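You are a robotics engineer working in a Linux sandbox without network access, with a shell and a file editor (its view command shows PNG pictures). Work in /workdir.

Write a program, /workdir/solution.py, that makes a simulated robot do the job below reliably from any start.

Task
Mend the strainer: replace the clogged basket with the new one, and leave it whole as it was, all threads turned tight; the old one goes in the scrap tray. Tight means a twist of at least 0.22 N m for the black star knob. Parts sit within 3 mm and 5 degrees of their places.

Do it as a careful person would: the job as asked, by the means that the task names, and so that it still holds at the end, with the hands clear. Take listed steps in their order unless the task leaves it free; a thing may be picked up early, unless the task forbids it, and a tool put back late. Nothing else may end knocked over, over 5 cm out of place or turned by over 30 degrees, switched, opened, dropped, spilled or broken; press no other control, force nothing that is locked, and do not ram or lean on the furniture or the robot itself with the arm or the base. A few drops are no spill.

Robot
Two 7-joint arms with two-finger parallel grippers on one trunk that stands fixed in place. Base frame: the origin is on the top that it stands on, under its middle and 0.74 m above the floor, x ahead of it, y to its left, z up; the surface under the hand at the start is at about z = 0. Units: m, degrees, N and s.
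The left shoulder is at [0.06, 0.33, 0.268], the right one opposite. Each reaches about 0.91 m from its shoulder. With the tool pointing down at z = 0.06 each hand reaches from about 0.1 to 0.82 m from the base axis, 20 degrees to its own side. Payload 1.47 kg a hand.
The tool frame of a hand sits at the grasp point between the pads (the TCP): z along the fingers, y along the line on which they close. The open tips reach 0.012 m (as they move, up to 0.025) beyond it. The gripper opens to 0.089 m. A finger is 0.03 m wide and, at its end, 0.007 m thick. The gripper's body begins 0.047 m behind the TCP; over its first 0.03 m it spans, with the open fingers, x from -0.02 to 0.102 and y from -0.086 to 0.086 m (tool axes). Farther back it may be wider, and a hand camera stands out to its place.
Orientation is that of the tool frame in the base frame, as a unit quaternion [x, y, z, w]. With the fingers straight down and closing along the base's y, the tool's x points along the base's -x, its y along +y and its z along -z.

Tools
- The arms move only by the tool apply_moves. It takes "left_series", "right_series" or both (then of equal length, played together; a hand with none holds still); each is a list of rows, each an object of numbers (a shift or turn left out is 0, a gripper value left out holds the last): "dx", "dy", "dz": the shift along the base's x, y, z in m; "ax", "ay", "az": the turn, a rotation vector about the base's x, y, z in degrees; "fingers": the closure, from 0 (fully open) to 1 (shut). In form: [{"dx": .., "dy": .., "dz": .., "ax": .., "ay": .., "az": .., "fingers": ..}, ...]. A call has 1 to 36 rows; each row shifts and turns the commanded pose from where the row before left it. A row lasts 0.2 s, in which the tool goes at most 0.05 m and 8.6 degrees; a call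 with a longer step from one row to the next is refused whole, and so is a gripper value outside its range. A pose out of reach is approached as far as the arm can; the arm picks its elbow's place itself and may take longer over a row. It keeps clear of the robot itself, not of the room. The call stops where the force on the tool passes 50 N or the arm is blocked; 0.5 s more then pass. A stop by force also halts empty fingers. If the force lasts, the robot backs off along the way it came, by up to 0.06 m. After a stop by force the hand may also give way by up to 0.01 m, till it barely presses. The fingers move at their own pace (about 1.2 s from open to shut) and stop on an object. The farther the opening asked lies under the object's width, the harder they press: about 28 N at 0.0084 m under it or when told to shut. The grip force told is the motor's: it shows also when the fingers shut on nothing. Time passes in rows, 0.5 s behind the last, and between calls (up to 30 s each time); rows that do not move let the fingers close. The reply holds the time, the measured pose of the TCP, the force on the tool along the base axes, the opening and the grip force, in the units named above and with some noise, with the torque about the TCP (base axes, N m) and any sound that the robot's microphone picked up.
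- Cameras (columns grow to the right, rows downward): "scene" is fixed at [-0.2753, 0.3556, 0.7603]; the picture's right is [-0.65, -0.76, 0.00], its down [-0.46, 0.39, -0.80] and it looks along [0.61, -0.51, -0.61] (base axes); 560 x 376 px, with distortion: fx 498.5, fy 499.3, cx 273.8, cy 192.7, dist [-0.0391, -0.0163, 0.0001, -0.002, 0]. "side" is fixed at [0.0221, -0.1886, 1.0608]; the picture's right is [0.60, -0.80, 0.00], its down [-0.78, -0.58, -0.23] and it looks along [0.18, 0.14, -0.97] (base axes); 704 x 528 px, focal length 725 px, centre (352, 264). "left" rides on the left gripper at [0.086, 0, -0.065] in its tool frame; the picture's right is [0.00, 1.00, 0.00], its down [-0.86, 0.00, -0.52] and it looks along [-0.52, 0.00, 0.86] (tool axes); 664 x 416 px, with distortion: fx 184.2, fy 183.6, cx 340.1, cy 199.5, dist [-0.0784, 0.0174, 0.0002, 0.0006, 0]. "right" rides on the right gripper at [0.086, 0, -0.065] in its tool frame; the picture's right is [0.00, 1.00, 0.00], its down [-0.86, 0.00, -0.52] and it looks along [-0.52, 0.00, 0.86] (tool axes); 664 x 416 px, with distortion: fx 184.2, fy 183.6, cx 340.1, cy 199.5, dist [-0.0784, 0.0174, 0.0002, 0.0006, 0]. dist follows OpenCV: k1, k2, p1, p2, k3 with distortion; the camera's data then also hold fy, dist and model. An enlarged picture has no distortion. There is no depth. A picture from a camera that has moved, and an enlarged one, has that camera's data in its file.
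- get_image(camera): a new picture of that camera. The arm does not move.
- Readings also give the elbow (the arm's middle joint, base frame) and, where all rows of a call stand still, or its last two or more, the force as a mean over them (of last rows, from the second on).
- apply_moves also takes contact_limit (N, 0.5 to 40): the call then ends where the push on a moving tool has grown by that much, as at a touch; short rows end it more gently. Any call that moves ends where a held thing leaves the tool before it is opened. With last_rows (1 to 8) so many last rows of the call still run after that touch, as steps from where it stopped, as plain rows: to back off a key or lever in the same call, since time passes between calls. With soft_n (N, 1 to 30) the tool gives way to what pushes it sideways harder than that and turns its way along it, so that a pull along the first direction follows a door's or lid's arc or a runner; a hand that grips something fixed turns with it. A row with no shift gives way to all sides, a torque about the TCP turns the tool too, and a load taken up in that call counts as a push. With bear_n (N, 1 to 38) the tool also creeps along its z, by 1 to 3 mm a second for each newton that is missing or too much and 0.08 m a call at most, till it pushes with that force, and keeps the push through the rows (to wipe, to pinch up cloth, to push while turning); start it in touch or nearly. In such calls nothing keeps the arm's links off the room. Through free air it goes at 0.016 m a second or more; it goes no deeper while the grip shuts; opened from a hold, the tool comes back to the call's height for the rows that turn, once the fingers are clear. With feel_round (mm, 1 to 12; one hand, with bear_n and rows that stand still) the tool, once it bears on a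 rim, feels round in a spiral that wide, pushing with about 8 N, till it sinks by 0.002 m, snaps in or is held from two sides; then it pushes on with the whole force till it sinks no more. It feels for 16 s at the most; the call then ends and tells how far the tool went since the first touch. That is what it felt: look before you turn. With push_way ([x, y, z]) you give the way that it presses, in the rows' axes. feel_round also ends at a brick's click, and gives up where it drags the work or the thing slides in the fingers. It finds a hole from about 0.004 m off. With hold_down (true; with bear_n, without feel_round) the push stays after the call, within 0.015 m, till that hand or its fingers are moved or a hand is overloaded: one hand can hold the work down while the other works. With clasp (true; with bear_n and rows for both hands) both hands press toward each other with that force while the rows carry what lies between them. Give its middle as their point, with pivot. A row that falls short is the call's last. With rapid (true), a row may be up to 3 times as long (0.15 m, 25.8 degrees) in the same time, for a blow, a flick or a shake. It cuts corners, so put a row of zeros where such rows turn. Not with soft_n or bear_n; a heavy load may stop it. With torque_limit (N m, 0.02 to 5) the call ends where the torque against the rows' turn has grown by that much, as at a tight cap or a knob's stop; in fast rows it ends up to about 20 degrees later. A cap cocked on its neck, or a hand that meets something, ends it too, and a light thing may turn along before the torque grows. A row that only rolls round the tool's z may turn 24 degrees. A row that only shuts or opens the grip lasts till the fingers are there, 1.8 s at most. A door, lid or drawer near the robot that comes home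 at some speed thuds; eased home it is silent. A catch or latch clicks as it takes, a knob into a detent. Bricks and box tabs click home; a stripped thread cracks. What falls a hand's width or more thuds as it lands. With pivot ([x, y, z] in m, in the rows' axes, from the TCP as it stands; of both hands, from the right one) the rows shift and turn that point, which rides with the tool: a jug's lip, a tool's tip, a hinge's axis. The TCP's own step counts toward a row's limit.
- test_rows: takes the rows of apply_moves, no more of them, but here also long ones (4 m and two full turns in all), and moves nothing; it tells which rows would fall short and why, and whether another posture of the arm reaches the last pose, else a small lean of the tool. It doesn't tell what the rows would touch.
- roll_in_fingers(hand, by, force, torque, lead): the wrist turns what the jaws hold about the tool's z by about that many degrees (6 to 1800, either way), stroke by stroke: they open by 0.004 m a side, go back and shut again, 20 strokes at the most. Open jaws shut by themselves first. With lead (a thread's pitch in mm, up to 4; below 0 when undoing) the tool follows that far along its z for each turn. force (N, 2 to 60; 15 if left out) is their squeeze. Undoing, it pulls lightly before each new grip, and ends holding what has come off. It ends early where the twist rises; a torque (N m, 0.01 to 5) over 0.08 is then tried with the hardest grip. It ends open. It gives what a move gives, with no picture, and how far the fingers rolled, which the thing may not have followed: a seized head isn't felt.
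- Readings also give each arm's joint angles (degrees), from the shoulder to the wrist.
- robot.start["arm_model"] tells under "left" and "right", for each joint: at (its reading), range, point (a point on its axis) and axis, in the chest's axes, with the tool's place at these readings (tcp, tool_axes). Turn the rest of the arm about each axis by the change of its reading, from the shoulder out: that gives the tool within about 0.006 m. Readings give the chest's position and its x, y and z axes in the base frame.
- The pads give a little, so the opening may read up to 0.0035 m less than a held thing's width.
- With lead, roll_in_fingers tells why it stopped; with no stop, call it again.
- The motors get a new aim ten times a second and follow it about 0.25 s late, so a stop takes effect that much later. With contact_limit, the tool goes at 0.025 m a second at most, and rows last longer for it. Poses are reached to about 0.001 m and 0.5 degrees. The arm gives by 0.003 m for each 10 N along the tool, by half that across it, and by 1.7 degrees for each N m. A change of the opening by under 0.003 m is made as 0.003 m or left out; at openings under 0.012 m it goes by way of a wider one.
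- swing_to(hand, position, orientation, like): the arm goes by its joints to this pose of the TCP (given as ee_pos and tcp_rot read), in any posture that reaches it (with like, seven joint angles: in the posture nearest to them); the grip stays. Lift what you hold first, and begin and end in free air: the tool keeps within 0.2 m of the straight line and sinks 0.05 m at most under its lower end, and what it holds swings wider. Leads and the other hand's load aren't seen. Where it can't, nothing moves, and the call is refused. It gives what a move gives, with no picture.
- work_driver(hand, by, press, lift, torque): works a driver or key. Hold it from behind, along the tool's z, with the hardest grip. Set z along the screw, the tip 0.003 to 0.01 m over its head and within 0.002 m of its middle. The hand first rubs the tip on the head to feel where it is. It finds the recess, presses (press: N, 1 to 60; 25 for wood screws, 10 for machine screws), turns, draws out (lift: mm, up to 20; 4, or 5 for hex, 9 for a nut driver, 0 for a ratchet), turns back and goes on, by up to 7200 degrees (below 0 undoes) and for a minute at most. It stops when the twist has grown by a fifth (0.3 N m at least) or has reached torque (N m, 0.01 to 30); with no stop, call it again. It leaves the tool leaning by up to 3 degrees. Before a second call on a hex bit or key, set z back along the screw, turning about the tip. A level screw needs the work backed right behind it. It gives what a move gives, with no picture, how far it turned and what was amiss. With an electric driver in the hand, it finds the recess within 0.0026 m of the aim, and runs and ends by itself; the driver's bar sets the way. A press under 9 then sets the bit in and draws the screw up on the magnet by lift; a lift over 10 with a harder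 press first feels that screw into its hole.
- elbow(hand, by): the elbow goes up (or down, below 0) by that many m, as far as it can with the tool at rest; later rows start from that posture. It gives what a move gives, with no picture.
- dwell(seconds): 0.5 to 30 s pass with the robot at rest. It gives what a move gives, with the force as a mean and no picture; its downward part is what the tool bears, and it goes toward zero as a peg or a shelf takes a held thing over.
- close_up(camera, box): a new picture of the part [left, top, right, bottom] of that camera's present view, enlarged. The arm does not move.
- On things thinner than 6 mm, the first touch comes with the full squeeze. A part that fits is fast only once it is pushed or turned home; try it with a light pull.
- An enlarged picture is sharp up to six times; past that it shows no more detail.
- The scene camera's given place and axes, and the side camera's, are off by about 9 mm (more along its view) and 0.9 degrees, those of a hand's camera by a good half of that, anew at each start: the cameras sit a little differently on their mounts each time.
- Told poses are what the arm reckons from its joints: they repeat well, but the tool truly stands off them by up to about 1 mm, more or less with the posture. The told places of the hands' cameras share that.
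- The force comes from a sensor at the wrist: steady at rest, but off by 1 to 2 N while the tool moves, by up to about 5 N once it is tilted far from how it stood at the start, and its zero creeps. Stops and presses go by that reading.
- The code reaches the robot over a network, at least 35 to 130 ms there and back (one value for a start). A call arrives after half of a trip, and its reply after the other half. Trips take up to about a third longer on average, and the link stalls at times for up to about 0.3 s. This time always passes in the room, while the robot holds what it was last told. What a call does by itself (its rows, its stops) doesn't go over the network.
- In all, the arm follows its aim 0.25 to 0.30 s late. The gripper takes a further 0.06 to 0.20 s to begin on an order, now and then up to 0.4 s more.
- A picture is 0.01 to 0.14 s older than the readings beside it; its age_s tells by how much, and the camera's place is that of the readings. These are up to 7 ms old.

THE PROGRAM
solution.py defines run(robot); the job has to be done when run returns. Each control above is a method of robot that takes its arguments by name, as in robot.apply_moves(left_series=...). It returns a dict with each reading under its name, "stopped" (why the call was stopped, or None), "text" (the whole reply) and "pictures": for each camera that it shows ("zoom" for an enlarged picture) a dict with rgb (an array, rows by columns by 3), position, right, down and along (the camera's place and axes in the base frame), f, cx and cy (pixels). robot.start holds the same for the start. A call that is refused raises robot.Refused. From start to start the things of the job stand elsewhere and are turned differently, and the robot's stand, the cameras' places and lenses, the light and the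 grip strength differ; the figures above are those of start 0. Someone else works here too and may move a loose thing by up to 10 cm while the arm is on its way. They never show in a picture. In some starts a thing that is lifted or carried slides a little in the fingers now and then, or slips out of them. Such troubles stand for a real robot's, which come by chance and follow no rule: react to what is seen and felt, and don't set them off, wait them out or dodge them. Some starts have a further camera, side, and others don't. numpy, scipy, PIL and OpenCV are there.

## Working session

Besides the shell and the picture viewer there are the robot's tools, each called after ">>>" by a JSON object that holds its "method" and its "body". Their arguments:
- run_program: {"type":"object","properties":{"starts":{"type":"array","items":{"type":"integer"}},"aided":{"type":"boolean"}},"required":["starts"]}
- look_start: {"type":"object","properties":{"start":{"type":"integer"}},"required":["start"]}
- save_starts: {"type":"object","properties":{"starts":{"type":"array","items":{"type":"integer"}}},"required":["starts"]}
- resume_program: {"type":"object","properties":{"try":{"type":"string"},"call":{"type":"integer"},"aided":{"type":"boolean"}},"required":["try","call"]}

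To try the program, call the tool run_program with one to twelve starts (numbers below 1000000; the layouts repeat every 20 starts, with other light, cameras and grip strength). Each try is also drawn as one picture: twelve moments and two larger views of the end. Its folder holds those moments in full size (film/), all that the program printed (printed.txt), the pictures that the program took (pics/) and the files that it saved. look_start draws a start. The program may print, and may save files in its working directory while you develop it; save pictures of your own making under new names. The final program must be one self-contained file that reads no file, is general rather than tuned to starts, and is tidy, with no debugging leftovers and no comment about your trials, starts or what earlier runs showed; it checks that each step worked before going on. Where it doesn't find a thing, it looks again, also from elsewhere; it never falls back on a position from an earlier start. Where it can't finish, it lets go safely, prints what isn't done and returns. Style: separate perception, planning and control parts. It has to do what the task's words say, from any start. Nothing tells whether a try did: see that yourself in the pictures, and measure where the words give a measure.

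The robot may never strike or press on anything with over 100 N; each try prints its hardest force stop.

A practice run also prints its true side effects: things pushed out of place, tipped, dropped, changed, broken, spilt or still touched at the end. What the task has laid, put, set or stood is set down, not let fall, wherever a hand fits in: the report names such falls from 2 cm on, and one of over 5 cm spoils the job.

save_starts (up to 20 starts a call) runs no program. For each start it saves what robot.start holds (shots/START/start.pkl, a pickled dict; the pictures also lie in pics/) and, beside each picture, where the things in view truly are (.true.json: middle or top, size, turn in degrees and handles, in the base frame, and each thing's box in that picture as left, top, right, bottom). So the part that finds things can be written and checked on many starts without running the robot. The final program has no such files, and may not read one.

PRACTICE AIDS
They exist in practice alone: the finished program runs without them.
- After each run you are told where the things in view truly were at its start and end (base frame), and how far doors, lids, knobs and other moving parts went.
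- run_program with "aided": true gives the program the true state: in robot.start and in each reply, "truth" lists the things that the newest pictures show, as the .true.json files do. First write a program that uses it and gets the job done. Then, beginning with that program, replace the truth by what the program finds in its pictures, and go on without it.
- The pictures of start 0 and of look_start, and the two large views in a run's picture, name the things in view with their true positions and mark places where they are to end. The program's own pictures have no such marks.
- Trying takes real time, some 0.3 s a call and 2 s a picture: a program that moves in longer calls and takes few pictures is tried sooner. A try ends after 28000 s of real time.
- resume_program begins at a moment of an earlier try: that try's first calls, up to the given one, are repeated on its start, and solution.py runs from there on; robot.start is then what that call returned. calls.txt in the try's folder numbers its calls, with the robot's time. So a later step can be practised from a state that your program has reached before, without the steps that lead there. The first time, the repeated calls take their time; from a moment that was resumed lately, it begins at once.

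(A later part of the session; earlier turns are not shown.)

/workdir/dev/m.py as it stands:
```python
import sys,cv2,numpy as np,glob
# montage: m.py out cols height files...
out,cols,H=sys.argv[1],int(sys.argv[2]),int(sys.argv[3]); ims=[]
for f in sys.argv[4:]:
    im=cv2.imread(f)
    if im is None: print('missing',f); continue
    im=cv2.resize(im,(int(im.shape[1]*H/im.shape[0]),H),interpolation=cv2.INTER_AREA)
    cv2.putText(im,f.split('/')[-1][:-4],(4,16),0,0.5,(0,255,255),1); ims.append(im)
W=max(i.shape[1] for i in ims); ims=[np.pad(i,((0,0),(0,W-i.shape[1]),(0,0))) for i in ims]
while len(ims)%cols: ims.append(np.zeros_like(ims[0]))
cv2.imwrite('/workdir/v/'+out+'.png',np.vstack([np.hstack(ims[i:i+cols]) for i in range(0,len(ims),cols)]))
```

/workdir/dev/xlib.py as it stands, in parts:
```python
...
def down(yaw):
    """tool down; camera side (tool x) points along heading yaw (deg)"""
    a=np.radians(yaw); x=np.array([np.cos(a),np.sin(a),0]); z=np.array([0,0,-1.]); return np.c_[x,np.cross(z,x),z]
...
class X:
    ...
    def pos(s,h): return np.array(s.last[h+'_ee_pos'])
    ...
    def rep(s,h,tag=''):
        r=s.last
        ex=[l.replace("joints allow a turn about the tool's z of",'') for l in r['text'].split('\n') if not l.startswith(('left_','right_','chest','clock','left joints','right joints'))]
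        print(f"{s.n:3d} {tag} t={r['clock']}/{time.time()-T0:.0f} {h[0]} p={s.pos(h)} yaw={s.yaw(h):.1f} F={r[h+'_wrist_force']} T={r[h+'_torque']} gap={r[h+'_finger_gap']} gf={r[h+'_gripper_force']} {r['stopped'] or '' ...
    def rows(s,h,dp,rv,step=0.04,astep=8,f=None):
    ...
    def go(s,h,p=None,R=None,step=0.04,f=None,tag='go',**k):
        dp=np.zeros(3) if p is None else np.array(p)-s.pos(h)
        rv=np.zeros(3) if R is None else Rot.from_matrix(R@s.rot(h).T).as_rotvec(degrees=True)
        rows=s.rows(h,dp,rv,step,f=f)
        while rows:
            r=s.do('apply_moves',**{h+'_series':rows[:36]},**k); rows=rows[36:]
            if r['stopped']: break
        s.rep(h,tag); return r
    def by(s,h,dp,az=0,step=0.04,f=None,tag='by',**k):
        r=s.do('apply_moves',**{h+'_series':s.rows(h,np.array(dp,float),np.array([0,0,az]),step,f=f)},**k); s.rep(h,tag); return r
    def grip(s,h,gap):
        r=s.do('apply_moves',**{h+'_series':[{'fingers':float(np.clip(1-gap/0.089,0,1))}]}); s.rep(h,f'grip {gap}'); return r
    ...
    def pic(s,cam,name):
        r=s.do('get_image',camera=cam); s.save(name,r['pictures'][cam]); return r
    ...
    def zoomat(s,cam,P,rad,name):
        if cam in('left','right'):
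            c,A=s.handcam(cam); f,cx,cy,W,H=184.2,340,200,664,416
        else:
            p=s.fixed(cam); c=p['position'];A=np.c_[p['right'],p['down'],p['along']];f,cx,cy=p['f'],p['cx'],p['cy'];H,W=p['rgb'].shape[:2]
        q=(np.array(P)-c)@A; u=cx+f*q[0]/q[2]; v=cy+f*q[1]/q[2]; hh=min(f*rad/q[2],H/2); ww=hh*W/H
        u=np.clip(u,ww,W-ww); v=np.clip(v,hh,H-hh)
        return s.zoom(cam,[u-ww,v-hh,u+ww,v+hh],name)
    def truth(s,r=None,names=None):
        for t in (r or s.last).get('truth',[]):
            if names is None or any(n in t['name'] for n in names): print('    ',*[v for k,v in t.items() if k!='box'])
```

>>> {"method": "resume_program", "body": {"try": "005_start16", "call": 26, "aided": true}}

```text
start 16: the program ran to its end; ended at 202 s after 68 calls; force stops 1, the hardest at 50 N; side effects: none; picture: runs/006_start16/film.png
truly, at the start (base frame, m): new basket middle [0.355, -0.307, 0.036], turned -128.0 degrees; bell cover middle [0.31, -0.1, 0.098], turned -90.0 degrees; yellow clamp bar middle [0.31, -0.1, 0.158], turned -90.0 degrees; black star knob middle [0.31, -0.036, 0.175], turned -90.0 degrees; black star knob middle [0.31, -0.164, 0.175], turned -90.0 degrees; scrap tray top [0.33, -0.44, 0.004], turned -90.0 degrees; leaflet middle [0.545, 0.016, 0.133], turned -102.0 degrees; red-plugged valve body middle [0.124, 0.14, 0.027], turned -77.0 degrees
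truly, at the end (base frame, m): new basket middle [0.355, -0.307, 0.036], turned -128.0 degrees; bell cover middle [0.31, -0.1, 0.098], turned -90.0 degrees; yellow clamp bar middle [0.31, -0.101, 0.158], turned -90.0 degrees; black star knob middle [0.243, -0.006, 0.015], turned -167.0 degrees; black star knob middle [0.201, -0.22, 0.011], turned -54.0 degrees; scrap tray top [0.33, -0.44, 0.004], turned -90.0 degrees; leaflet middle [0.545, 0.016, 0.133], turned -102.0 degrees; red-plugged valve body middle [0.124, 0.14, 0.027], turned -77.0 degrees; scrap tray middle [0.33, -0.44, 0.02], turned -90.0 degrees
0.01, 0.0] gap=0.0 gf=23.1  stops so far: 1, the hardest at 50 N
 57 go t=189.4/254 r p=[ 0.2167 -0.1411  0.3217] yaw=-44.9 F=[0.1, -0.5, 0.2] T=[0.07, 0.0, 0.01] gap=0.0 gf=22.6  right hand out of reach, approached as far as the arm can: row 1 (row 1: joint 1, 7 at its end (1 is at the shoulder); short by 0.013 m and 8.0 degrees) | stops so far: 1, the hardest at 50 N
 58 go t=190.2/255 r p=[ 0.2143 -0.135   0.3117] yaw=-45.4 F=[0.0, -0.3, 0.3] T=[0.04, -0.01, 0.01] gap=0.0 gf=22.7  right hand out of reach, approached as far as the arm can: row 1 (row 1: joint 1, 7 at its end (1 is at the shoulder); short by 0.026 m and 0.0 degrees) | stops so far: 1, the hardest at 50 N
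 59 by t=192.8/258 r p=[ 0.2147 -0.1343  0.2922] yaw=-45.4 F=[-0.1, 0.0, 0.2] T=[0.0, -0.03, 0.01] gap=0.0 gf=22.8  stops so far: 1, the hardest at 50 N
 60 grip 0.05 t=194.3/259 r p=[ 0.2147 -0.1343  0.2922] yaw=-45.4 F=[0.0, 0.1, 0.2] T=[-0.02, -0.01, 0.02] gap=0.0504 gf=0.0  stops so far: 1, the hardest at 50 N
 61 by t=195.3/260 r p=[ 0.2131 -0.1369  0.3518] yaw=-45.9 F=[0.1, -0.2, 0.3] T=[0.03, 0.01, 0.0] gap=0.0504 gf=0.1  right hand out of reach, approached as far as the arm can: row 2 (row 2: joint 1, 7 at its end (1 is at the shoulder); short by 0.02 m and 0.0 degrees) | stops so far: 1, the hardest at 50 N
 62 go t=196.1/261 r p=[ 0.2122 -0.1331  0.3495] yaw=-45.9 F=[0.2, -0.3, 0.4] T=[0.03, 0.02, 0.01] gap=0.0504 gf=0.0  right hand out of reach, approached as far as the arm can: row 1 (row 1: joint 1, 7 at its end (1 is at the shoulder); short by 0.033 m and 0.0 degrees) | stops so far: 1, the hardest at 50 N
 63 go t=201.3/265 r p=[ 0.3112 -0.1003  0.2593] yaw=134.5 F=[0.1, -0.2, 0.3] T=[0.03, 0.01, 0.0] gap=0.0888 gf=0.0  stops so far: 1, the hardest at 50 N
     new basket [0.355, -0.307, 0.036] [0.046, 0.046, 0.072] -128.0 0 [0.0, 0.072]
     bell cover [0.31, -0.1, 0.098] [0.072, 0.072, 0.108] -90.0 0 [0.044, 0.152]
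     yellow clamp bar [0.31, -0.101, 0.158] [0.168, 0.03, 0.012] -90.0 0 [0.152, 0.164]
     black star knob [0.243, -0.006, 0.015] [0.035, 0.035, 0.022] -167.0 55 [-0.01, 0.04]
     black star knob [0.201, -0.22, 0.011] [0.035, 0.035, 0.022] -54.0 0 [0.0, 0.022]
     scrap tray [0.33, -0.44, 0.004] [0.144, 0.114] -90.0
     leaflet [0.545, 0.016, 0.133] [0.42, 0.193, 0.265] -102.0 0 [0.0, 0.265]
     red-plugged valve body [0.124, 0.14, 0.027] [0.076, 0.051, 0.054] -77.0 0 [0.0, 0.054]
     scrap tray [0.33, -0.44, 0.02] [0.15, 0.12, 0.04] -90.0 0 [0.0, 0.04]
```

```bash
cd /workdir/runs/006*; head -42 printed.txt | cut -c1-200;  python3 ../../dev/m.py t 3 400 a_h.png a_stud.png c.png e.png e_s.png f.png f_z.png f_sc.png f_s.png
```

```text
  1 go t=76.3/103 l p=[0.5003 0.5008 0.4498] yaw=-179.8 F=[0.1, 0.0, 0.2] T=[0.02, 0.01, 0.0] gap=0.0888 gf=0.1  
  3 go t=77.7/106 r p=[ 0.2    -0.2197  0.2468] yaw=90.0 F=[0.2, -0.3, -0.2] T=[0.04, 0.05, 0.0] gap=0.0348 gf=27.9  
  4 go t=80.8/111 r p=[ 0.1997 -0.2196  0.0422] yaw=89.8 F=[0.3, -0.2, -0.2] T=[0.03, 0.06, 0.01] gap=0.0348 gf=28.0  
  5 by t=82.8/114 r p=[ 0.2007 -0.2197  0.0316] yaw=89.9 F=[0.1, -0.2, 0.7] T=[0.03, 0.01, 0.0] gap=0.0348 gf=27.5 stopped in row 7 (right hand): the force on the tool changed by as much as was asked;
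  6 grip 0.05 t=84.0/115 r p=[ 0.2007 -0.2197  0.0315] yaw=89.9 F=[0.0, -0.2, 0.3] T=[0.01, 0.01, 0.0] gap=0.0496 gf=0.0  
  7 by t=85.0/117 r p=[ 0.1998 -0.2195  0.1118] yaw=89.8 F=[-0.4, 0.3, 0.0] T=[-0.04, -0.05, 0.01] gap=0.0496 gf=0.2  
  8 go t=86.3/118 r p=[ 0.2008 -0.2202  0.2499] yaw=89.9 F=[0.2, 0.4, -0.1] T=[-0.06, 0.05, 0.0] gap=0.0496 gf=0.0  
  9 go t=88.1/120 r p=[ 0.3103 -0.1637  0.2493] yaw=135.1 F=[-0.2, 0.3, -0.3] T=[-0.04, -0.02, 0.0] gap=0.0496 gf=0.0  
 13 go t=90.1/124 r p=[ 0.3091 -0.0356  0.2504] yaw=-180.0 F=[-0.2, -0.5, -0.2] T=[0.07, -0.03, 0.0] gap=0.0496 gf=0.0  
 14 go t=91.2/125 r p=[ 0.3103 -0.0363  0.1932] yaw=179.9 F=[0.1, 0.4, 0.2] T=[-0.06, 0.02, 0.01] gap=0.0496 gf=0.0  
 15 grip 0.0 t=92.6/127 r p=[ 0.31   -0.0361  0.194 ] yaw=179.9 F=[0.2, 1.4, 0.1] T=[0.01, 0.02, -0.01] gap=0.0352 gf=27.8  
 31 pull t=153.7/207 r p=[ 0.3097 -0.0351  0.2018] yaw=-73.2 F=[3.5, 2.4, -5.8] T=[0.18, -0.33, -0.02] gap=0.0329 gf=28.1  
 32 by t=154.5/208 r p=[ 0.3097 -0.0351  0.2017] yaw=-73.2 F=[2.9, 2.3, -0.1] T=[0.11, -0.23, 0.01] gap=0.0329 gf=28.3  
 35 pull t=164.2/219 r p=[ 0.3095 -0.0349  0.2029] yaw=-73.3 F=[3.8, 3.3, -5.9] T=[0.22, -0.25, -0.02] gap=0.0348 gf=27.3  
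 36 by t=165.0/220 r p=[ 0.3095 -0.0349  0.2029] yaw=-73.3 F=[2.7, 1.7, -0.1] T=[0.14, -0.19, 0.0] gap=0.0348 gf=27.7  
 39 pull t=173.8/230 r p=[ 0.3091 -0.0356  0.2064] yaw=-73.4 F=[2.0, 4.4, -1.9] T=[0.17, -0.05, 0.01] gap=0.0348 gf=27.7  
     black star knob [0.31, -0.037, 0.186] [0.035, 0.035, 0.022] 23.0 0 [0.174, 0.197]
     black star knob [0.201, -0.22, 0.011] [0.035, 0.035, 0.022] -54.0 0 [0.0, 0.022]
 41 by t=174.9/233 r p=[ 0.3085 -0.0368  0.2472] yaw=-73.5 F=[0.4, 0.0, -0.1] T=[0.0, 0.05, 0.02] gap=0.0348 gf=27.9  
 42 go t=175.7/234 r p=[ 0.3049 -0.039   0.2465] yaw=-69.6 F=[0.0, -0.1, -0.3] T=[0.01, 0.0, 0.01] gap=0.0348 gf=27.8  right hand out of reach, approached as far as the arm can: row 1 (row 1: joint 1,
 43 go t=177.0/236 r p=[ 0.2725 -0.0748  0.1877] yaw=-70.0 F=[0.0, -0.5, 1.6] T=[0.02, -0.07, 0.0] gap=0.0348 gf=28.5 stopped in row 5 (right hand): the force on the tool passed its limit at 50 N (the
 44 by t=178.0/237 r p=[ 0.2725 -0.0748  0.1878] yaw=-70.0 F=[-0.1, -0.5, 1.3] T=[0.01, -0.02, 0.0] gap=0.0348 gf=27.7 stopped in row 2 (right hand): the force on the tool changed by as much as was as
 45 grip 0.05 t=179.2/239 r p=[ 0.2725 -0.0748  0.1877] yaw=-70.0 F=[0.1, -0.4, 0.4] T=[0.06, 0.0, 0.01] gap=0.0499 gf=0.0  heard: thud | stops so far: 1, the hardest at 50 N
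 46 by t=180.3/240 r p=[ 0.2722 -0.0744  0.2678] yaw=-69.9 F=[0.1, -0.2, -0.1] T=[0.03, 0.0, 0.01] gap=0.0499 gf=0.0  stops so far: 1, the hardest at 50 N
 47 go t=181.7/241 r p=[ 0.2004 -0.15    0.2498] yaw=-70.0 F=[0.0, -0.4, 0.4] T=[0.06, 0.0, 0.01] gap=0.0499 gf=0.0  stops so far: 1, the hardest at 50 N
 48 go t=183.0/242 r p=[ 0.2166 -0.1426  0.2509] yaw=-45.8 F=[0.0, -0.4, 0.1] T=[0.04, -0.01, 0.01] gap=0.0499 gf=0.0  right hand out of reach, approached as far as the arm can: row 4 (row 4: joint 1,
 50 go t=183.9/245 r p=[ 0.2164 -0.1427  0.2518] yaw=-45.3 F=[-0.1, -0.3, 0.5] T=[0.05, -0.02, 0.0] gap=0.0499 gf=0.0  right hand out of reach, approached as far as the arm can: row 1 (row 1: joint 1,
 51 grip 0 t=185.4/246 r p=[ 0.2164 -0.1427  0.2519] yaw=-45.4 F=[0.1, -0.3, 0.2] T=[0.04, 0.01, 0.01] gap=0.0 gf=22.3  stops so far: 1, the hardest at 50 N
 53 by t=187.7/250 r p=[ 0.2157 -0.1423  0.2914] yaw=-45.3 F=[0.2, -0.5, 0.2] T=[0.07, 0.01, 0.01] gap=0.0 gf=23.1  stops so far: 1, the hardest at 50 N
     yellow clamp bar [0.31, -0.101, 0.158] [0.168, 0.03, 0.012] -90.0 0 [0.152, 0.164]
 56 by t=188.6/253 r p=[ 0.2161 -0.1423  0.3222] yaw=-45.4 F=[0.0, -0.2, 0.3] T=[0.02, 0.01, 0.0] gap=0.0 gf=23.1  stops so far: 1, the hardest at 50 N
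 57 go t=189.4/254 r p=[ 0.2167 -0.1411  0.3217] yaw=-44.9 F=[0.1, -0.5, 0.2] T=[0.07, 0.0, 0.01] gap=0.0 gf=22.6  right hand out of reach, approached as far as the arm can: row 1 (row 1: joint 1, 7 a
 58 go t=190.2/255 r p=[ 0.2143 -0.135   0.3117] yaw=-45.4 F=[0.0, -0.3, 0.3] T=[0.04, -0.01, 0.01] gap=0.0 gf=22.7  right hand out of reach, approached as far as the arm can: row 1 (row 1: joint 1, 7
 59 by t=192.8/258 r p=[ 0.2147 -0.1343  0.2922] yaw=-45.4 F=[-0.1, 0.0, 0.2] T=[0.0, -0.03, 0.01] gap=0.0 gf=22.8  stops so far: 1, the hardest at 50 N
 60 grip 0.05 t=194.3/259 r p=[ 0.2147 -0.1343  0.2922] yaw=-45.4 F=[0.0, 0.1, 0.2] T=[-0.02, -0.01, 0.02] gap=0.0504 gf=0.0  stops so far: 1, the hardest at 50 N
 61 by t=195.3/260 r p=[ 0.2131 -0.1369  0.3518] yaw=-45.9 F=[0.1, -0.2, 0.3] T=[0.03, 0.01, 0.0] gap=0.0504 gf=0.1  right hand out of reach, approached as far as the arm can: row 2 (row 2: joint 1, 7
 62 go t=196.1/261 r p=[ 0.2122 -0.1331  0.3495] yaw=-45.9 F=[0.2, -0.3, 0.4] T=[0.03, 0.02, 0.01] gap=0.0504 gf=0.0  right hand out of reach, approached as far as the arm can: row 1 (row 1: joint 1, 
 63 go t=201.3/265 r p=[ 0.3112 -0.1003  0.2593] yaw=134.5 F=[0.1, -0.2, 0.3] T=[0.03, 0.01, 0.0] gap=0.0888 gf=0.0  stops so far: 1, the hardest at 50 N
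     new basket [0.355, -0.307, 0.036] [0.046, 0.046, 0.072] -128.0 0 [0.0, 0.072]
     bell cover [0.31, -0.1, 0.098] [0.072, 0.072, 0.108] -90.0 0 [0.044, 0.152]
     yellow clamp bar [0.31, -0.101, 0.158] [0.168, 0.03, 0.012] -90.0 0 [0.152, 0.164]
     black star knob [0.243, -0.006, 0.015] [0.035, 0.035, 0.022] -167.0 55 [-0.01, 0.04]
```

View /workdir/v/t.png

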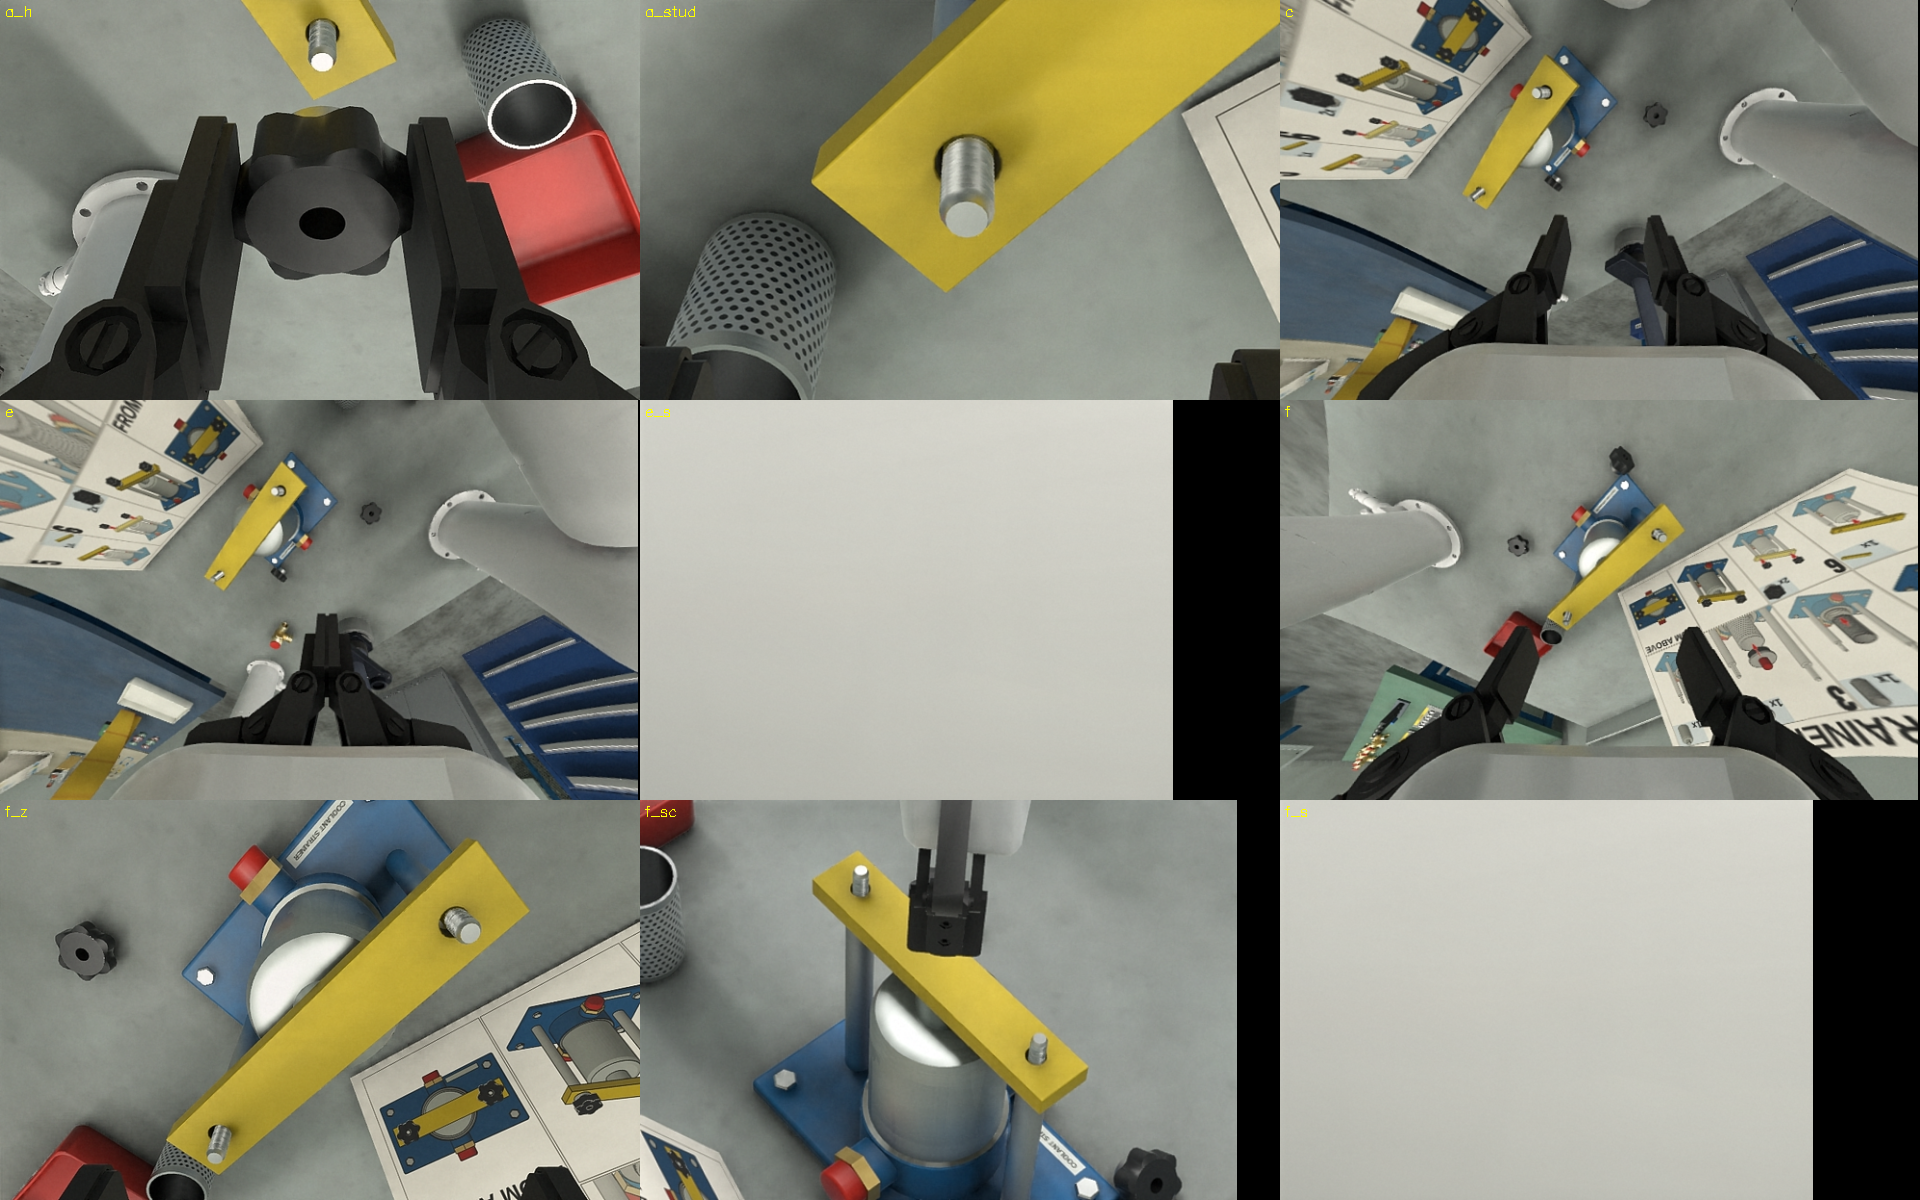

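```bash
cd /workdir; tail -3 runs/006_start16/calls.txt; cat > dev/e5.py <<'E'
def put(x,h,p,z,yaw,gap):
    x.go(h,[p[0],p[1],x.pos(h)[2]],down(yaw))
    x.go(h,[p[0],p[1],z+0.01])
    x.by(h,[0,0,-0.02],step=0.002,contact_limit=3)
    x.grip(h,gap)
    x.by(h,[0,0,0.08])
def views(x,h,n,z,rad):
    r=x.pic(h,n); x.truth(r,['basket','cap','magnet','plug','bell']); x.zoomat(h,[0.31,-0.1,z],rad,n+'_z');x.zoomat('scene',[0.31,-0.1,z],rad,n+'_sc');x.zoomat('side',[0.31,-0.1,z],rad,n+'_s')
def run(robot):
    x=X(robot); h='right'
    print(x.last['right_joint angles'])
    x.go('left',[0.1,0.6,0.3]); x.go('left',[0.0,0.6,0.2])
    x.go(h,[0.31,-0.1,0.25],down(90),f=1-0.05/0.089);print(x.last['right_joint angles'])
    x.go(h,[0.31,-0.1,0.1795],down(90),step=0.02)
    x.grip(h,0)
    x.pic(h,'d')
    x.by(h,[0,0,0.04],step=0.005)
    r=x.pic(h,'e'); x.truth(r,['bar']);x.zoomat('side',[0.31,-0.1,0.12],0.1,'e_s')
    x.by(h,[0,0,0.03])
    put(x,h,[0.30,0.12],0.028,0,0.05)
    x.go(h,[0.30,0.12,0.26])
    x.go(h,[0.31,-0.1,0.26],down(45),f=0)
    views(x,h,'f',0.12,0.09)
    x.go(h,[0.31,-0.1,0.135],down(45),step=0.01,contact_limit=10)
    x.grip(h,0); x.pic(h,'g');x.zoomat('side',[0.31,-0.1,0.16],0.12,'g_s')
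    x.by(h,[0,0,0.10],step=0.005); x.by(h,[0,0,0.05]); r=x.pic(h,'h'); x.truth(r,['bell'])
    put(x,h,[0.17,0.0],0.091,45,0.089)
    x.go(h,[0.17,0.0,0.26])
    x.go(h,[0.31,-0.1,0.22],down(45),f=0)
    views(x,h,'i',0.08,0.06)
E
cat dev/xlib.py dev/e5.py > solution.py
```

```text
92 201.4 s get_image
93 201.5 s close_up
94 201.5 s close_up
```

>>> {"method": "resume_program", "body": {"try": "006_start16", "call": 94, "aided": true}}

```text
start 16: the program ran to its end; ended at 251 s after 41 calls; force stops 1, the hardest at 50 N; side effects: none; picture: runs/007_start16/film.png
truly, at the start (base frame, m): new basket middle [0.355, -0.307, 0.036], turned -128.0 degrees; bell cover middle [0.31, -0.1, 0.098], turned -90.0 degrees; yellow clamp bar middle [0.31, -0.1, 0.158], turned -90.0 degrees; black star knob middle [0.31, -0.036, 0.175], turned -90.0 degrees; black star knob middle [0.31, -0.164, 0.175], turned -90.0 degrees; scrap tray top [0.33, -0.44, 0.004], turned -90.0 degrees; leaflet middle [0.545, 0.016, 0.133], turned -102.0 degrees; red-plugged valve body middle [0.124, 0.14, 0.027], turned -77.0 degrees
truly, at the end (base frame, m): new basket middle [0.355, -0.307, 0.036], turned -128.0 degrees; magnet plug middle [0.31, -0.1, 0.106], turned -90.0 degrees; bell cover middle [0.17, 0.001, 0.054], turned -90.0 degrees; yellow clamp bar middle [0.299, 0.12, 0.006], turned 180.0 degrees; black star knob middle [0.243, -0.006, 0.015], turned -167.0 degrees; black star knob middle [0.201, -0.22, 0.011], turned -54.0 degrees; clogged basket middle [0.31, -0.1, 0.066], turned -90.0 degrees; scrap tray top [0.33, -0.44, 0.004], turned -90.0 degrees; leaflet middle [0.545, 0.016, 0.133], turned -102.0 degrees; red-plugged valve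 body middle [0.124, 0.14, 0.027], turned -77.0 degrees; scrap tray middle [0.33, -0.44, 0.02], turned -90.0 degrees
yaw=45.0 F=[0.0, -0.3, 0.2] T=[0.05, 0.0, 0.0] gap=0.0883 gf=0.1  stops so far: 1, the hardest at 50 N
 25 grip 0 t=233.8/206 r p=[ 0.3106 -0.0995  0.1351] yaw=45.0 F=[0.3, 0.4, 0.3] T=[-0.02, -0.07, 0.04] gap=0.0696 gf=28.1  stops so far: 1, the hardest at 50 N
 28 by t=238.5/213 r p=[ 0.3107 -0.0999  0.2352] yaw=45.0 F=[-0.3, -0.3, -2.9] T=[0.04, -0.05, 0.01] gap=0.0696 gf=27.5  stops so far: 1, the hardest at 50 N
 29 by t=239.5/215 r p=[ 0.3105 -0.0996  0.2853] yaw=45.0 F=[-0.1, -0.2, -3.0] T=[0.02, -0.03, 0.0] gap=0.0696 gf=27.6  stops so far: 1, the hardest at 50 N
     bell cover [0.31, -0.1, 0.248] [0.072, 0.072, 0.108] -90.0 0 [0.194, 0.302]
 31 go t=241.9/220 r p=[ 0.1708 -0.0008  0.2851] yaw=45.0 F=[-0.2, -0.4, -3.1] T=[0.06, -0.04, 0.01] gap=0.0696 gf=27.4  stops so far: 1, the hardest at 50 N
 32 go t=243.5/222 r p=[ 0.1698 -0.0002  0.1016] yaw=44.9 F=[-0.1, -0.5, -2.9] T=[0.07, -0.02, 0.02] gap=0.0696 gf=27.6  stops so far: 1, the hardest at 50 N
 33 by t=245.4/224 r p=[0.1702 0.0009 0.0916] yaw=45.0 F=[-0.5, -0.4, -2.4] T=[0.04, -0.03, 0.02] gap=0.0696 gf=27.7 stopped in row 7 (right hand): the force on the tool changed by as much as was asked; the commanded pose now lies on the row's line, as far along as the tool got stops so far: 1, the hardest at 50 N | stopped in row 7 (right hand): the force on the tool changed by as much as was asked; the commanded pose now lies on the row's line, as far along as the tool got
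 34 grip 0.089 t=246.6/225 r p=[0.1703 0.0009 0.0916] yaw=45.0 F=[-0.3, -0.3, 0.2] T=[0.03, -0.05, 0.02] gap=0.0888 gf=0.1  stops so far: 1, the hardest at 50 N
 35 by t=247.6/226 r p=[0.1694 0.0003 0.1713] yaw=45.0 F=[-0.7, 0.0, 0.4] T=[0.01, -0.09, 0.02] gap=0.0888 gf=0.0  stops so far: 1, the hardest at 50 N
 36 go t=248.8/226 r p=[ 0.1705 -0.0001  0.2601] yaw=45.0 F=[-0.2, -0.3, -0.2] T=[0.03, -0.05, 0.01] gap=0.0888 gf=0.0  stops so far: 1, the hardest at 50 N
 37 go t=251.1/228 r p=[ 0.3088 -0.0988  0.2206] yaw=44.7 F=[-0.1, 0.0, 0.3] T=[0.01, -0.02, 0.0] gap=0.0888 gf=0.0  stops so far: 1, the hardest at 50 N
     new basket [0.355, -0.307, 0.036] [0.046, 0.046, 0.072] -128.0 0 [0.0, 0.072]
     magnet plug [0.31, -0.1, 0.106] [0.046, 0.046, 0.035] -90.0 0 [0.088, 0.123]
     bell cover [0.17, 0.001, 0.054] [0.072, 0.072, 0.108] -90.0 0 [0.0, 0.108]
     clogged basket [0.31, -0.1, 0.066] [0.046, 0.046, 0.072] -90.0 0 [0.03, 0.102]
     red-plugged valve body [0.124, 0.14, 0.027] [0.076, 0.051, 0.054] -77.0 0 [0.0, 0.054]
```

```bash
cd /workdir/runs/007*; head -22 printed.txt | cut -c1-150; tail -1 calls.txt; python3 ../../dev/m.py t 3 400 d.png f_s.png g_s.png g.png h.png i.png i_z.png i_sc.png i_s.png
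```

```text
[131.6, -72.1, -54.2, 131.5, -52.5, 102.5, -41.5]
  1 go t=205.1/170 l p=[0.1006 0.5999 0.3004] yaw=-179.9 F=[-0.1, -0.4, 0.3] T=[0.06, -0.01, 0.0] gap=0.0888 gf=0.0  stops so far: 1, the hardest at 5
  2 go t=206.1/171 l p=[0.0652 0.5995 0.2653] yaw=-179.9 F=[0.2, -0.3, 0.2] T=[0.04, 0.03, 0.0] gap=0.0888 gf=0.0  left hand out of reach, approached 
  3 go t=207.9/172 r p=[ 0.3099 -0.0998  0.2499] yaw=89.8 F=[0.1, -0.1, 0.1] T=[0.01, 0.01, 0.01] gap=0.0499 gf=0.1  stops so far: 1, the hardest at 5
[125.1, -64.4, -55.7, 133.5, -48.0, 94.3, -1.8]
  4 go t=209.2/173 r p=[ 0.3104 -0.1004  0.1799] yaw=90.2 F=[0.0, -0.4, 0.3] T=[0.04, -0.01, 0.01] gap=0.0499 gf=0.1  stops so far: 1, the hardest at 
  5 grip 0 t=210.6/174 r p=[ 0.3102 -0.1005  0.1799] yaw=90.2 F=[-0.3, -0.4, 0.5] T=[0.06, 0.01, 0.01] gap=0.03 gf=27.9  stops so far: 1, the hardest 
  7 by t=212.8/179 r p=[ 0.3092 -0.1004  0.2198] yaw=90.2 F=[0.3, -0.4, -1.3] T=[0.05, 0.05, 0.01] gap=0.03 gf=27.6  stops so far: 1, the hardest at 5
     yellow clamp bar [0.309, -0.101, 0.198] [0.168, 0.03, 0.012] -90.0 0 [0.192, 0.204]
 11 by t=213.8/183 r p=[ 0.3098 -0.1004  0.2504] yaw=90.2 F=[0.0, 0.2, -1.2] T=[-0.03, 0.0, 0.01] gap=0.03 gf=27.9  stops so far: 1, the hardest at 50
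 12 go t=216.8/186 r p=[0.3008 0.1198 0.25  ] yaw=-0.2 F=[0.2, -0.4, -1.4] T=[0.05, 0.01, 0.02] gap=0.03 gf=27.6  stops so far: 1, the hardest at 50 N
 13 go t=218.7/189 r p=[0.2998 0.1206 0.0382] yaw=0.0 F=[-0.1, -0.2, -1.4] T=[0.02, -0.03, 0.01] gap=0.03 gf=28.0  stops so far: 1, the hardest at 50 
 14 by t=220.8/191 r p=[0.2999 0.1202 0.0277] yaw=0.0 F=[0.2, -0.4, -0.2] T=[0.02, 0.1, 0.02] gap=0.03 gf=28.0 stopped in row 8 (right hand): the forc
 15 grip 0.05 t=222.0/192 r p=[0.2999 0.1202 0.0276] yaw=0.0 F=[0.0, -0.2, 0.4] T=[0.03, 0.0, 0.01] gap=0.0504 gf=0.1  stops so far: 1, the hardest at
 16 by t=222.9/192 r p=[0.2992 0.1204 0.1075] yaw=0.0 F=[-0.2, -0.3, 0.1] T=[0.03, -0.05, 0.0] gap=0.0504 gf=0.1  stops so far: 1, the hardest at 50 N
 17 go t=224.3/194 r p=[0.3007 0.1196 0.2603] yaw=-0.0 F=[0.1, -0.1, 0.2] T=[0.01, 0.0, 0.0] gap=0.0504 gf=0.1  stops so far: 1, the hardest at 50 N
 18 go t=226.1/196 r p=[ 0.3092 -0.0999  0.2603] yaw=45.2 F=[0.0, 0.1, 0.5] T=[-0.03, -0.03, 0.0] gap=0.0883 gf=0.1  stops so far: 1, the hardest at 5
     new basket [0.355, -0.307, 0.036] [0.046, 0.046, 0.072] -128.0 0 [0.0, 0.072]
     bell cover [0.31, -0.1, 0.098] [0.072, 0.072, 0.108] -90.0 0 [0.044, 0.152]
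     red-plugged valve body [0.124, 0.14, 0.027] [0.076, 0.051, 0.054] -77.0 0 [0.0, 0.054]
 24 go t=231.9/204 r p=[ 0.3105 -0.0996  0.135 ] yaw=45.0 F=[0.0, -0.3, 0.2] T=[0.05, 0.0, 0.0] gap=0.0883 gf=0.1  stops so far: 1, the hardest at 50 
 25 grip 0 t=233.8/206 r p=[ 0.3106 -0.0995  0.1351] yaw=45.0 F=[0.3, 0.4, 0.3] T=[-0.02, -0.07, 0.04] gap=0.0696 gf=28.1  stops so far: 1, the hardes
135 251.3 s close_up
```

View /workdir/v/t.png

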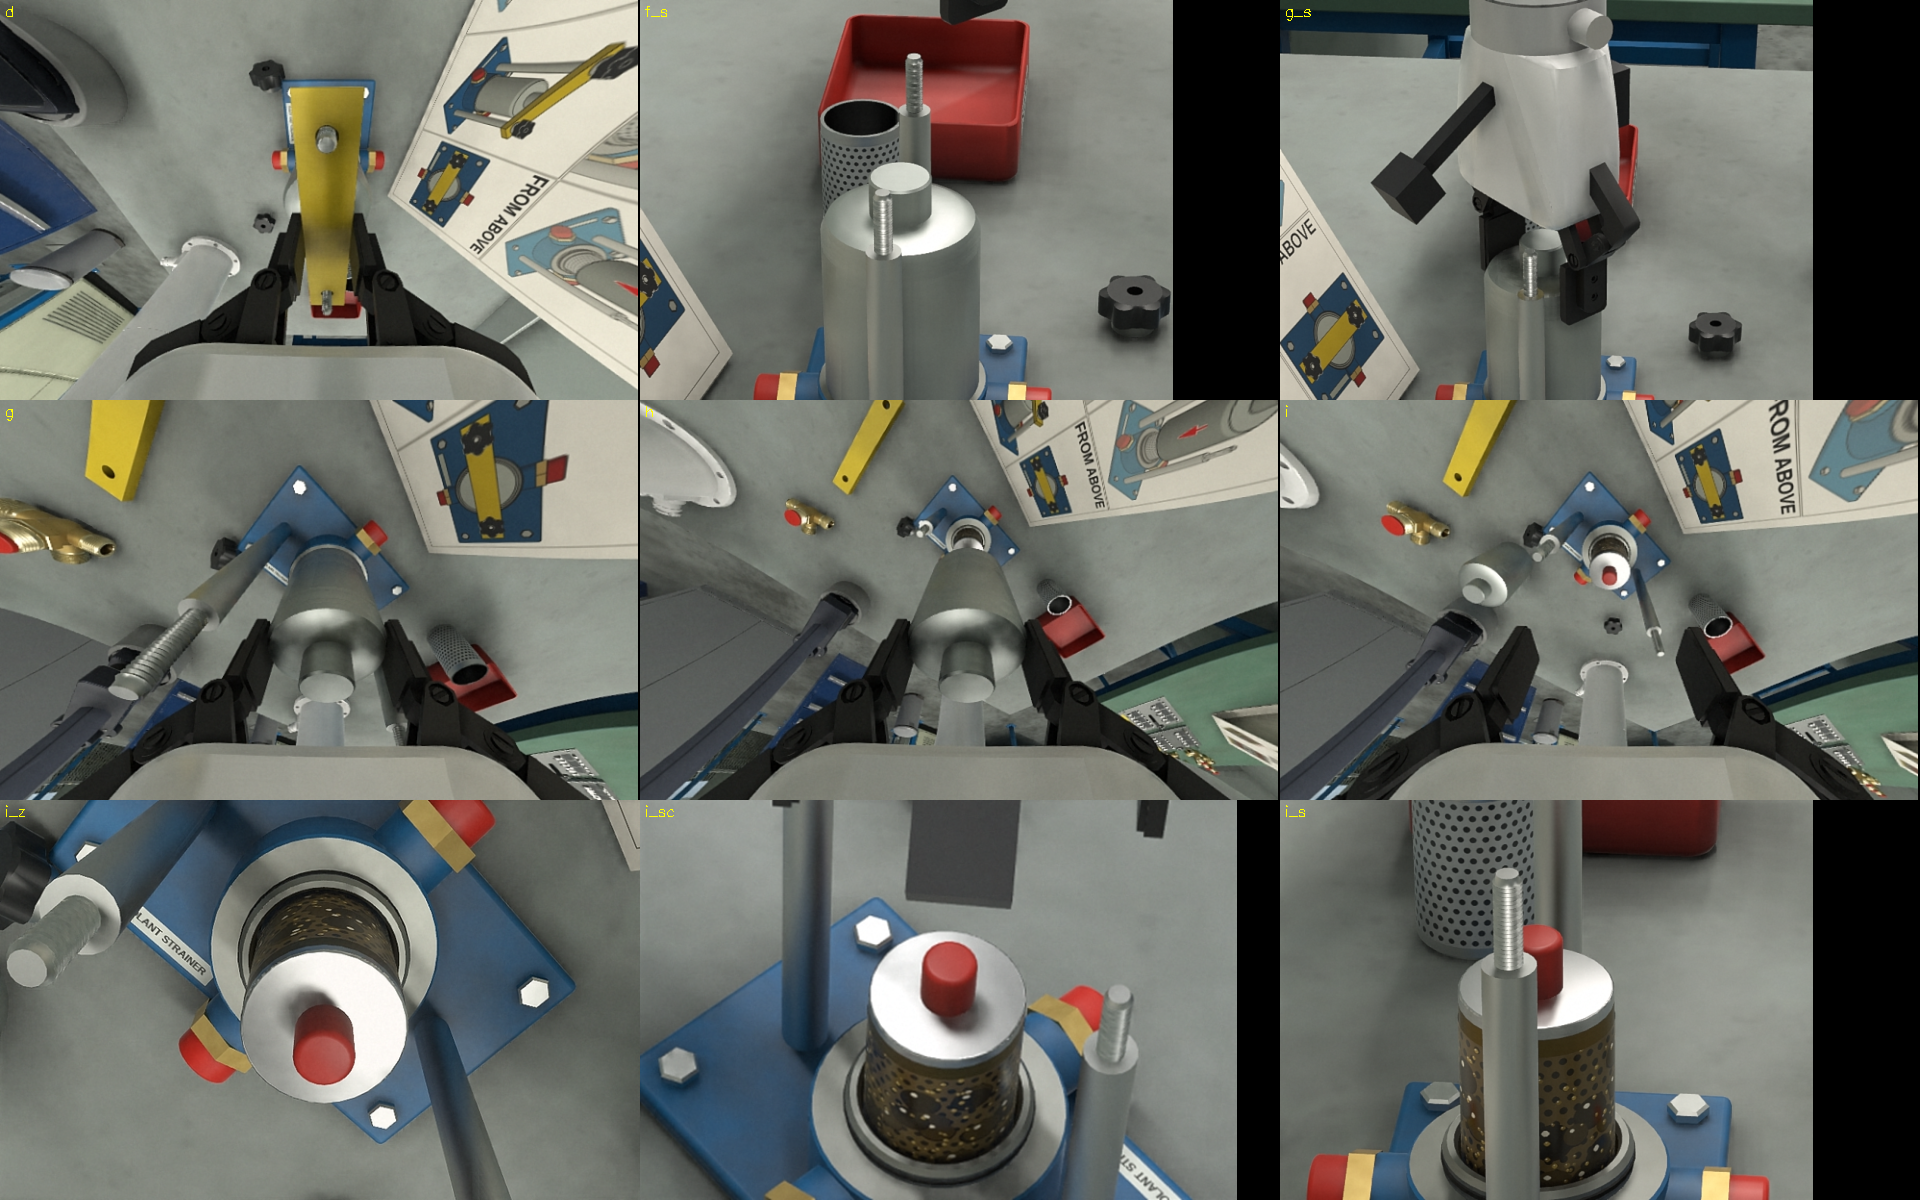

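```bash
cd /workdir; python3 - <<'E'
s=open('dev/xlib.py').read()
s=s.replace("'left joints','right joints'))]","'left joints','right joints','stops so far','stopped'))]").replace("{r['stopped'] or ''}","{(r['stopped'] or '')[:70]}")
open('dev/xlib.py','w').write(s)
E
cat > dev/e6.py <<'E'
S=[0.31,-0.1]
def at(p,z): return [p[0],p[1],z]
def put(x,h,p,z,yaw,gap,lim=3):
    x.go(h,[p[0],p[1],x.pos(h)[2]],down(yaw))
    x.go(h,[p[0],p[1],z+0.02]); x.go(h,[p[0],p[1],z+0.02])
    x.by(h,[0,0,-0.03],step=0.003,contact_limit=lim)
    x.grip(h,gap)
    x.go(h,at(p,0.27))
def views(x,h,n,z,rad):
    r=x.pic(h,n); x.truth(r,['basket','cap','magnet','plug','bell']); x.zoomat(h,[0.31,-0.1,z],rad,n+'_z');x.zoomat('scene',[0.31,-0.1,z],rad,n+'_sc')
def pick(x,h,p,z,yaw,gap,name):
    x.go(h,at(p,0.27),down(yaw),f=1-gap/0.089)
    x.go(h,at(p,z+0.05)); x.zoomat(h,at(p,z-0.03),0.05,name+'_pre')
    x.go(h,at(p,z),step=0.01,contact_limit=10); x.grip(h,0)
    x.by(h,[0,0,0.02],step=0.005); x.go(h,at(p,0.27))
    r=x.pic(h,name); x.truth(r,[name]);x.zoomat(h,x.pos(h)-[0,0,0.025],0.05,name+'_held')
def run(robot):
    x=X(robot); h='right'
    pick(x,h,S,0.133,45,0.04,'plug')
    put(x,h,[0.30,0.05],0.045,45,0.04)
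    pick(x,h,S,0.102,45,0.07,'clog')
    put(x,h,[0.33,-0.44],0.076,0,0.07)
    x.go(h,at(S,0.20),down(45)); views(x,h,'seat',0.04,0.045)
    x.go(h,at(S,0.27))
    pick(x,h,[0.355,-0.307],0.072,0,0.07,'new')
    x.go(h,at(S,0.27),down(45)); x.go(h,at(S,0.13)); x.zoomat(h,at(S,0.06),0.05,'new_over')
    put(x,h,[0.312,-0.1],0.102,45,0.07,8); r=x.pic(h,'a'); x.truth(r,['new'])
    pick(x,h,[0.30,0.05],0.045,45,0.04,'plug')
    put(x,h,[0.31,-0.098],0.133,45,0.04,8); r=x.pic(h,'b'); x.truth(r,['new','plug'])
    pick(x,h,[0.17,0.001],0.091,45,0.089,'bell')
    x.go(h,at([0.17,0.001],0.29))
    put(x,h,[0.312,-0.1],0.135,45,0.089,8); r=x.pic(h,'c'); x.truth(r,['bell'])
    pick(x,h,[0.30,0.12],0.028,0,0.05,'bar')
    put(x,h,[0.31,-0.1],0.180,90,0.05,8); r=x.pic(h,'d'); x.truth(r,['bar'])
    pick(x,h,[0.201,-0.22],0.031,66,0.05,'knob')
    K=[0.31,-0.164]
    x.go(h,at(K,0.27),down(126)); x.go(h,at(K,0.215));x.go(h,at(K,0.215)); x.zoomat(h,at(K,0.18),0.035,'knob_over')
    x.by(h,[0,0,-0.02],step=0.002,contact_limit=4); r=x.pic(h,'e'); x.truth(r,['knob'])
    print(x.last['right_joint angles'])
E
cat dev/xlib.py dev/e6.py > solution.py
```

```text
(no output)
```

>>> {"method": "resume_program", "body": {"try": "007_start16", "call": 135, "aided": true}}

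```text
start 16: the program ran to its end; ended at 397 s after 119 calls; force stops 0; side effects: strainer knob is still touched; picture: runs/008_start16/film.png
truly, at the start (base frame, m): new basket middle [0.355, -0.307, 0.036], turned -128.0 degrees; bell cover middle [0.31, -0.1, 0.098], turned -90.0 degrees; yellow clamp bar middle [0.31, -0.1, 0.158], turned -90.0 degrees; black star knob middle [0.31, -0.036, 0.175], turned -90.0 degrees; black star knob middle [0.31, -0.164, 0.175], turned -90.0 degrees; scrap tray top [0.33, -0.44, 0.004], turned -90.0 degrees; leaflet middle [0.545, 0.016, 0.133], turned -102.0 degrees; red-plugged valve body middle [0.124, 0.14, 0.027], turned -77.0 degrees
truly, at the end (base frame, m): new basket middle [0.223, -0.059, 0.036], turned 56.0 degrees; magnet plug middle [0.367, 0.033, 0.018], turned -91.0 degrees; bell cover middle [0.312, -0.099, 0.098], turned -90.0 degrees; yellow clamp bar middle [0.31, -0.1, 0.158], turned -90.0 degrees; black star knob middle [0.243, -0.006, 0.015], turned -167.0 degrees; black star knob middle [0.31, -0.164, 0.183], turned 8.0 degrees; clogged basket middle [0.331, -0.44, 0.04], turned -135.0 degrees; scrap tray top [0.33, -0.44, 0.004], turned -90.0 degrees; leaflet middle [0.545, 0.016, 0.133], turned -102.0 degrees; scrap tray middle [0.33, -0.44, 0.02], turned -90.0 degrees; red-plugged valve body middle [0.124, 0.14, 0.027], turned -77.0 degrees
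 F=[-0.4, -0.2, -1.1] T=[0.02, -0.08, 0.01] gap=0.03 gf=27.8  
 99 go t=374.3/207 r p=[ 0.3093 -0.0999  0.2003] yaw=90.2 F=[-0.4, -0.3, -1.1] T=[0.03, -0.08, 0.0] gap=0.03 gf=28.5  
100 go t=375.1/208 r p=[ 0.3101 -0.1008  0.1997] yaw=90.2 F=[-0.4, -0.4, -0.8] T=[0.05, -0.08, 0.01] gap=0.03 gf=27.4  
101 by t=377.5/211 r p=[ 0.3103 -0.1002  0.18  ] yaw=90.2 F=[-0.4, -1.0, 0.7] T=[0.18, -0.07, 0.02] gap=0.03 gf=27.6 stopped in row 9 (right hand): the force on the tool changed by as muc 
102 grip 0.05 t=378.9/212 r p=[ 0.3103 -0.1002  0.18  ] yaw=90.2 F=[-0.3, -0.4, 0.6] T=[0.05, -0.06, 0.01] gap=0.0504 gf=0.1  
103 go t=380.0/213 r p=[ 0.3094 -0.0999  0.2707] yaw=90.2 F=[-0.7, -0.4, 0.6] T=[0.06, -0.12, 0.0] gap=0.0504 gf=0.1  
     yellow clamp bar [0.31, -0.1, 0.158] [0.168, 0.03, 0.012] -90.0 0 [0.152, 0.164]
105 go t=381.7/215 r p=[ 0.2015 -0.2198  0.2688] yaw=66.0 F=[-0.3, -0.4, 0.4] T=[0.04, -0.06, 0.01] gap=0.0504 gf=0.0  
106 go t=383.2/216 r p=[ 0.2002 -0.2201  0.0811] yaw=65.9 F=[-0.2, -0.1, 0.6] T=[0.02, -0.04, 0.01] gap=0.0504 gf=0.1  
108 go t=385.9/219 r p=[ 0.2019 -0.2201  0.0313] yaw=65.9 F=[-0.4, -0.3, 0.7] T=[0.04, -0.08, 0.01] gap=0.0504 gf=0.2  
109 grip 0 t=387.3/221 r p=[ 0.2019 -0.2201  0.0314] yaw=65.9 F=[-0.4, -0.3, 0.9] T=[0.04, -0.06, 0.01] gap=0.034 gf=27.8  
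110 by t=388.7/222 r p=[ 0.2012 -0.2199  0.0512] yaw=65.9 F=[-0.3, -0.1, 0.2] T=[0.01, -0.06, 0.02] gap=0.034 gf=27.9  
111 go t=390.4/224 r p=[ 0.201  -0.2199  0.2701] yaw=65.9 F=[-0.6, 0.0, 0.4] T=[0.02, -0.1, 0.01] gap=0.034 gf=27.8  
     black star knob [0.243, -0.006, 0.015] [0.035, 0.035, 0.022] -167.0 55 [-0.01, 0.04]
     black star knob [0.201, -0.22, 0.25] [0.035, 0.035, 0.022] -53.0 0 [0.239, 0.261]
114 go t=392.9/229 r p=[ 0.3109 -0.1632  0.2696] yaw=125.7 F=[-0.6, -0.2, 0.1] T=[0.03, -0.11, 0.01] gap=0.034 gf=28.1  
115 go t=393.9/231 r p=[ 0.3098 -0.1645  0.2149] yaw=125.7 F=[-0.7, 0.1, 0.2] T=[-0.02, -0.12, 0.01] gap=0.034 gf=28.2  
116 go t=394.6/232 r p=[ 0.31   -0.1646  0.2154] yaw=125.7 F=[-0.6, -0.1, 0.4] T=[0.01, -0.1, 0.01] gap=0.034 gf=27.8  
118 by t=397.1/236 r p=[ 0.3105 -0.1641  0.2032] yaw=125.7 F=[-0.6, -0.7, 0.7] T=[0.1, -0.17, 0.0] gap=0.0336 gf=28.1 stopped in row 9 (right hand): the force on the tool changed by as muc 
     black star knob [0.243, -0.006, 0.015] [0.035, 0.035, 0.022] -167.0 55 [-0.01, 0.04]
     black star knob [0.31, -0.164, 0.183] [0.035, 0.035, 0.022] 8.0 0 [0.172, 0.194]
[128.7, -96.9, -53.4, 142.7, -63.3, 117.2, -30.1]
```

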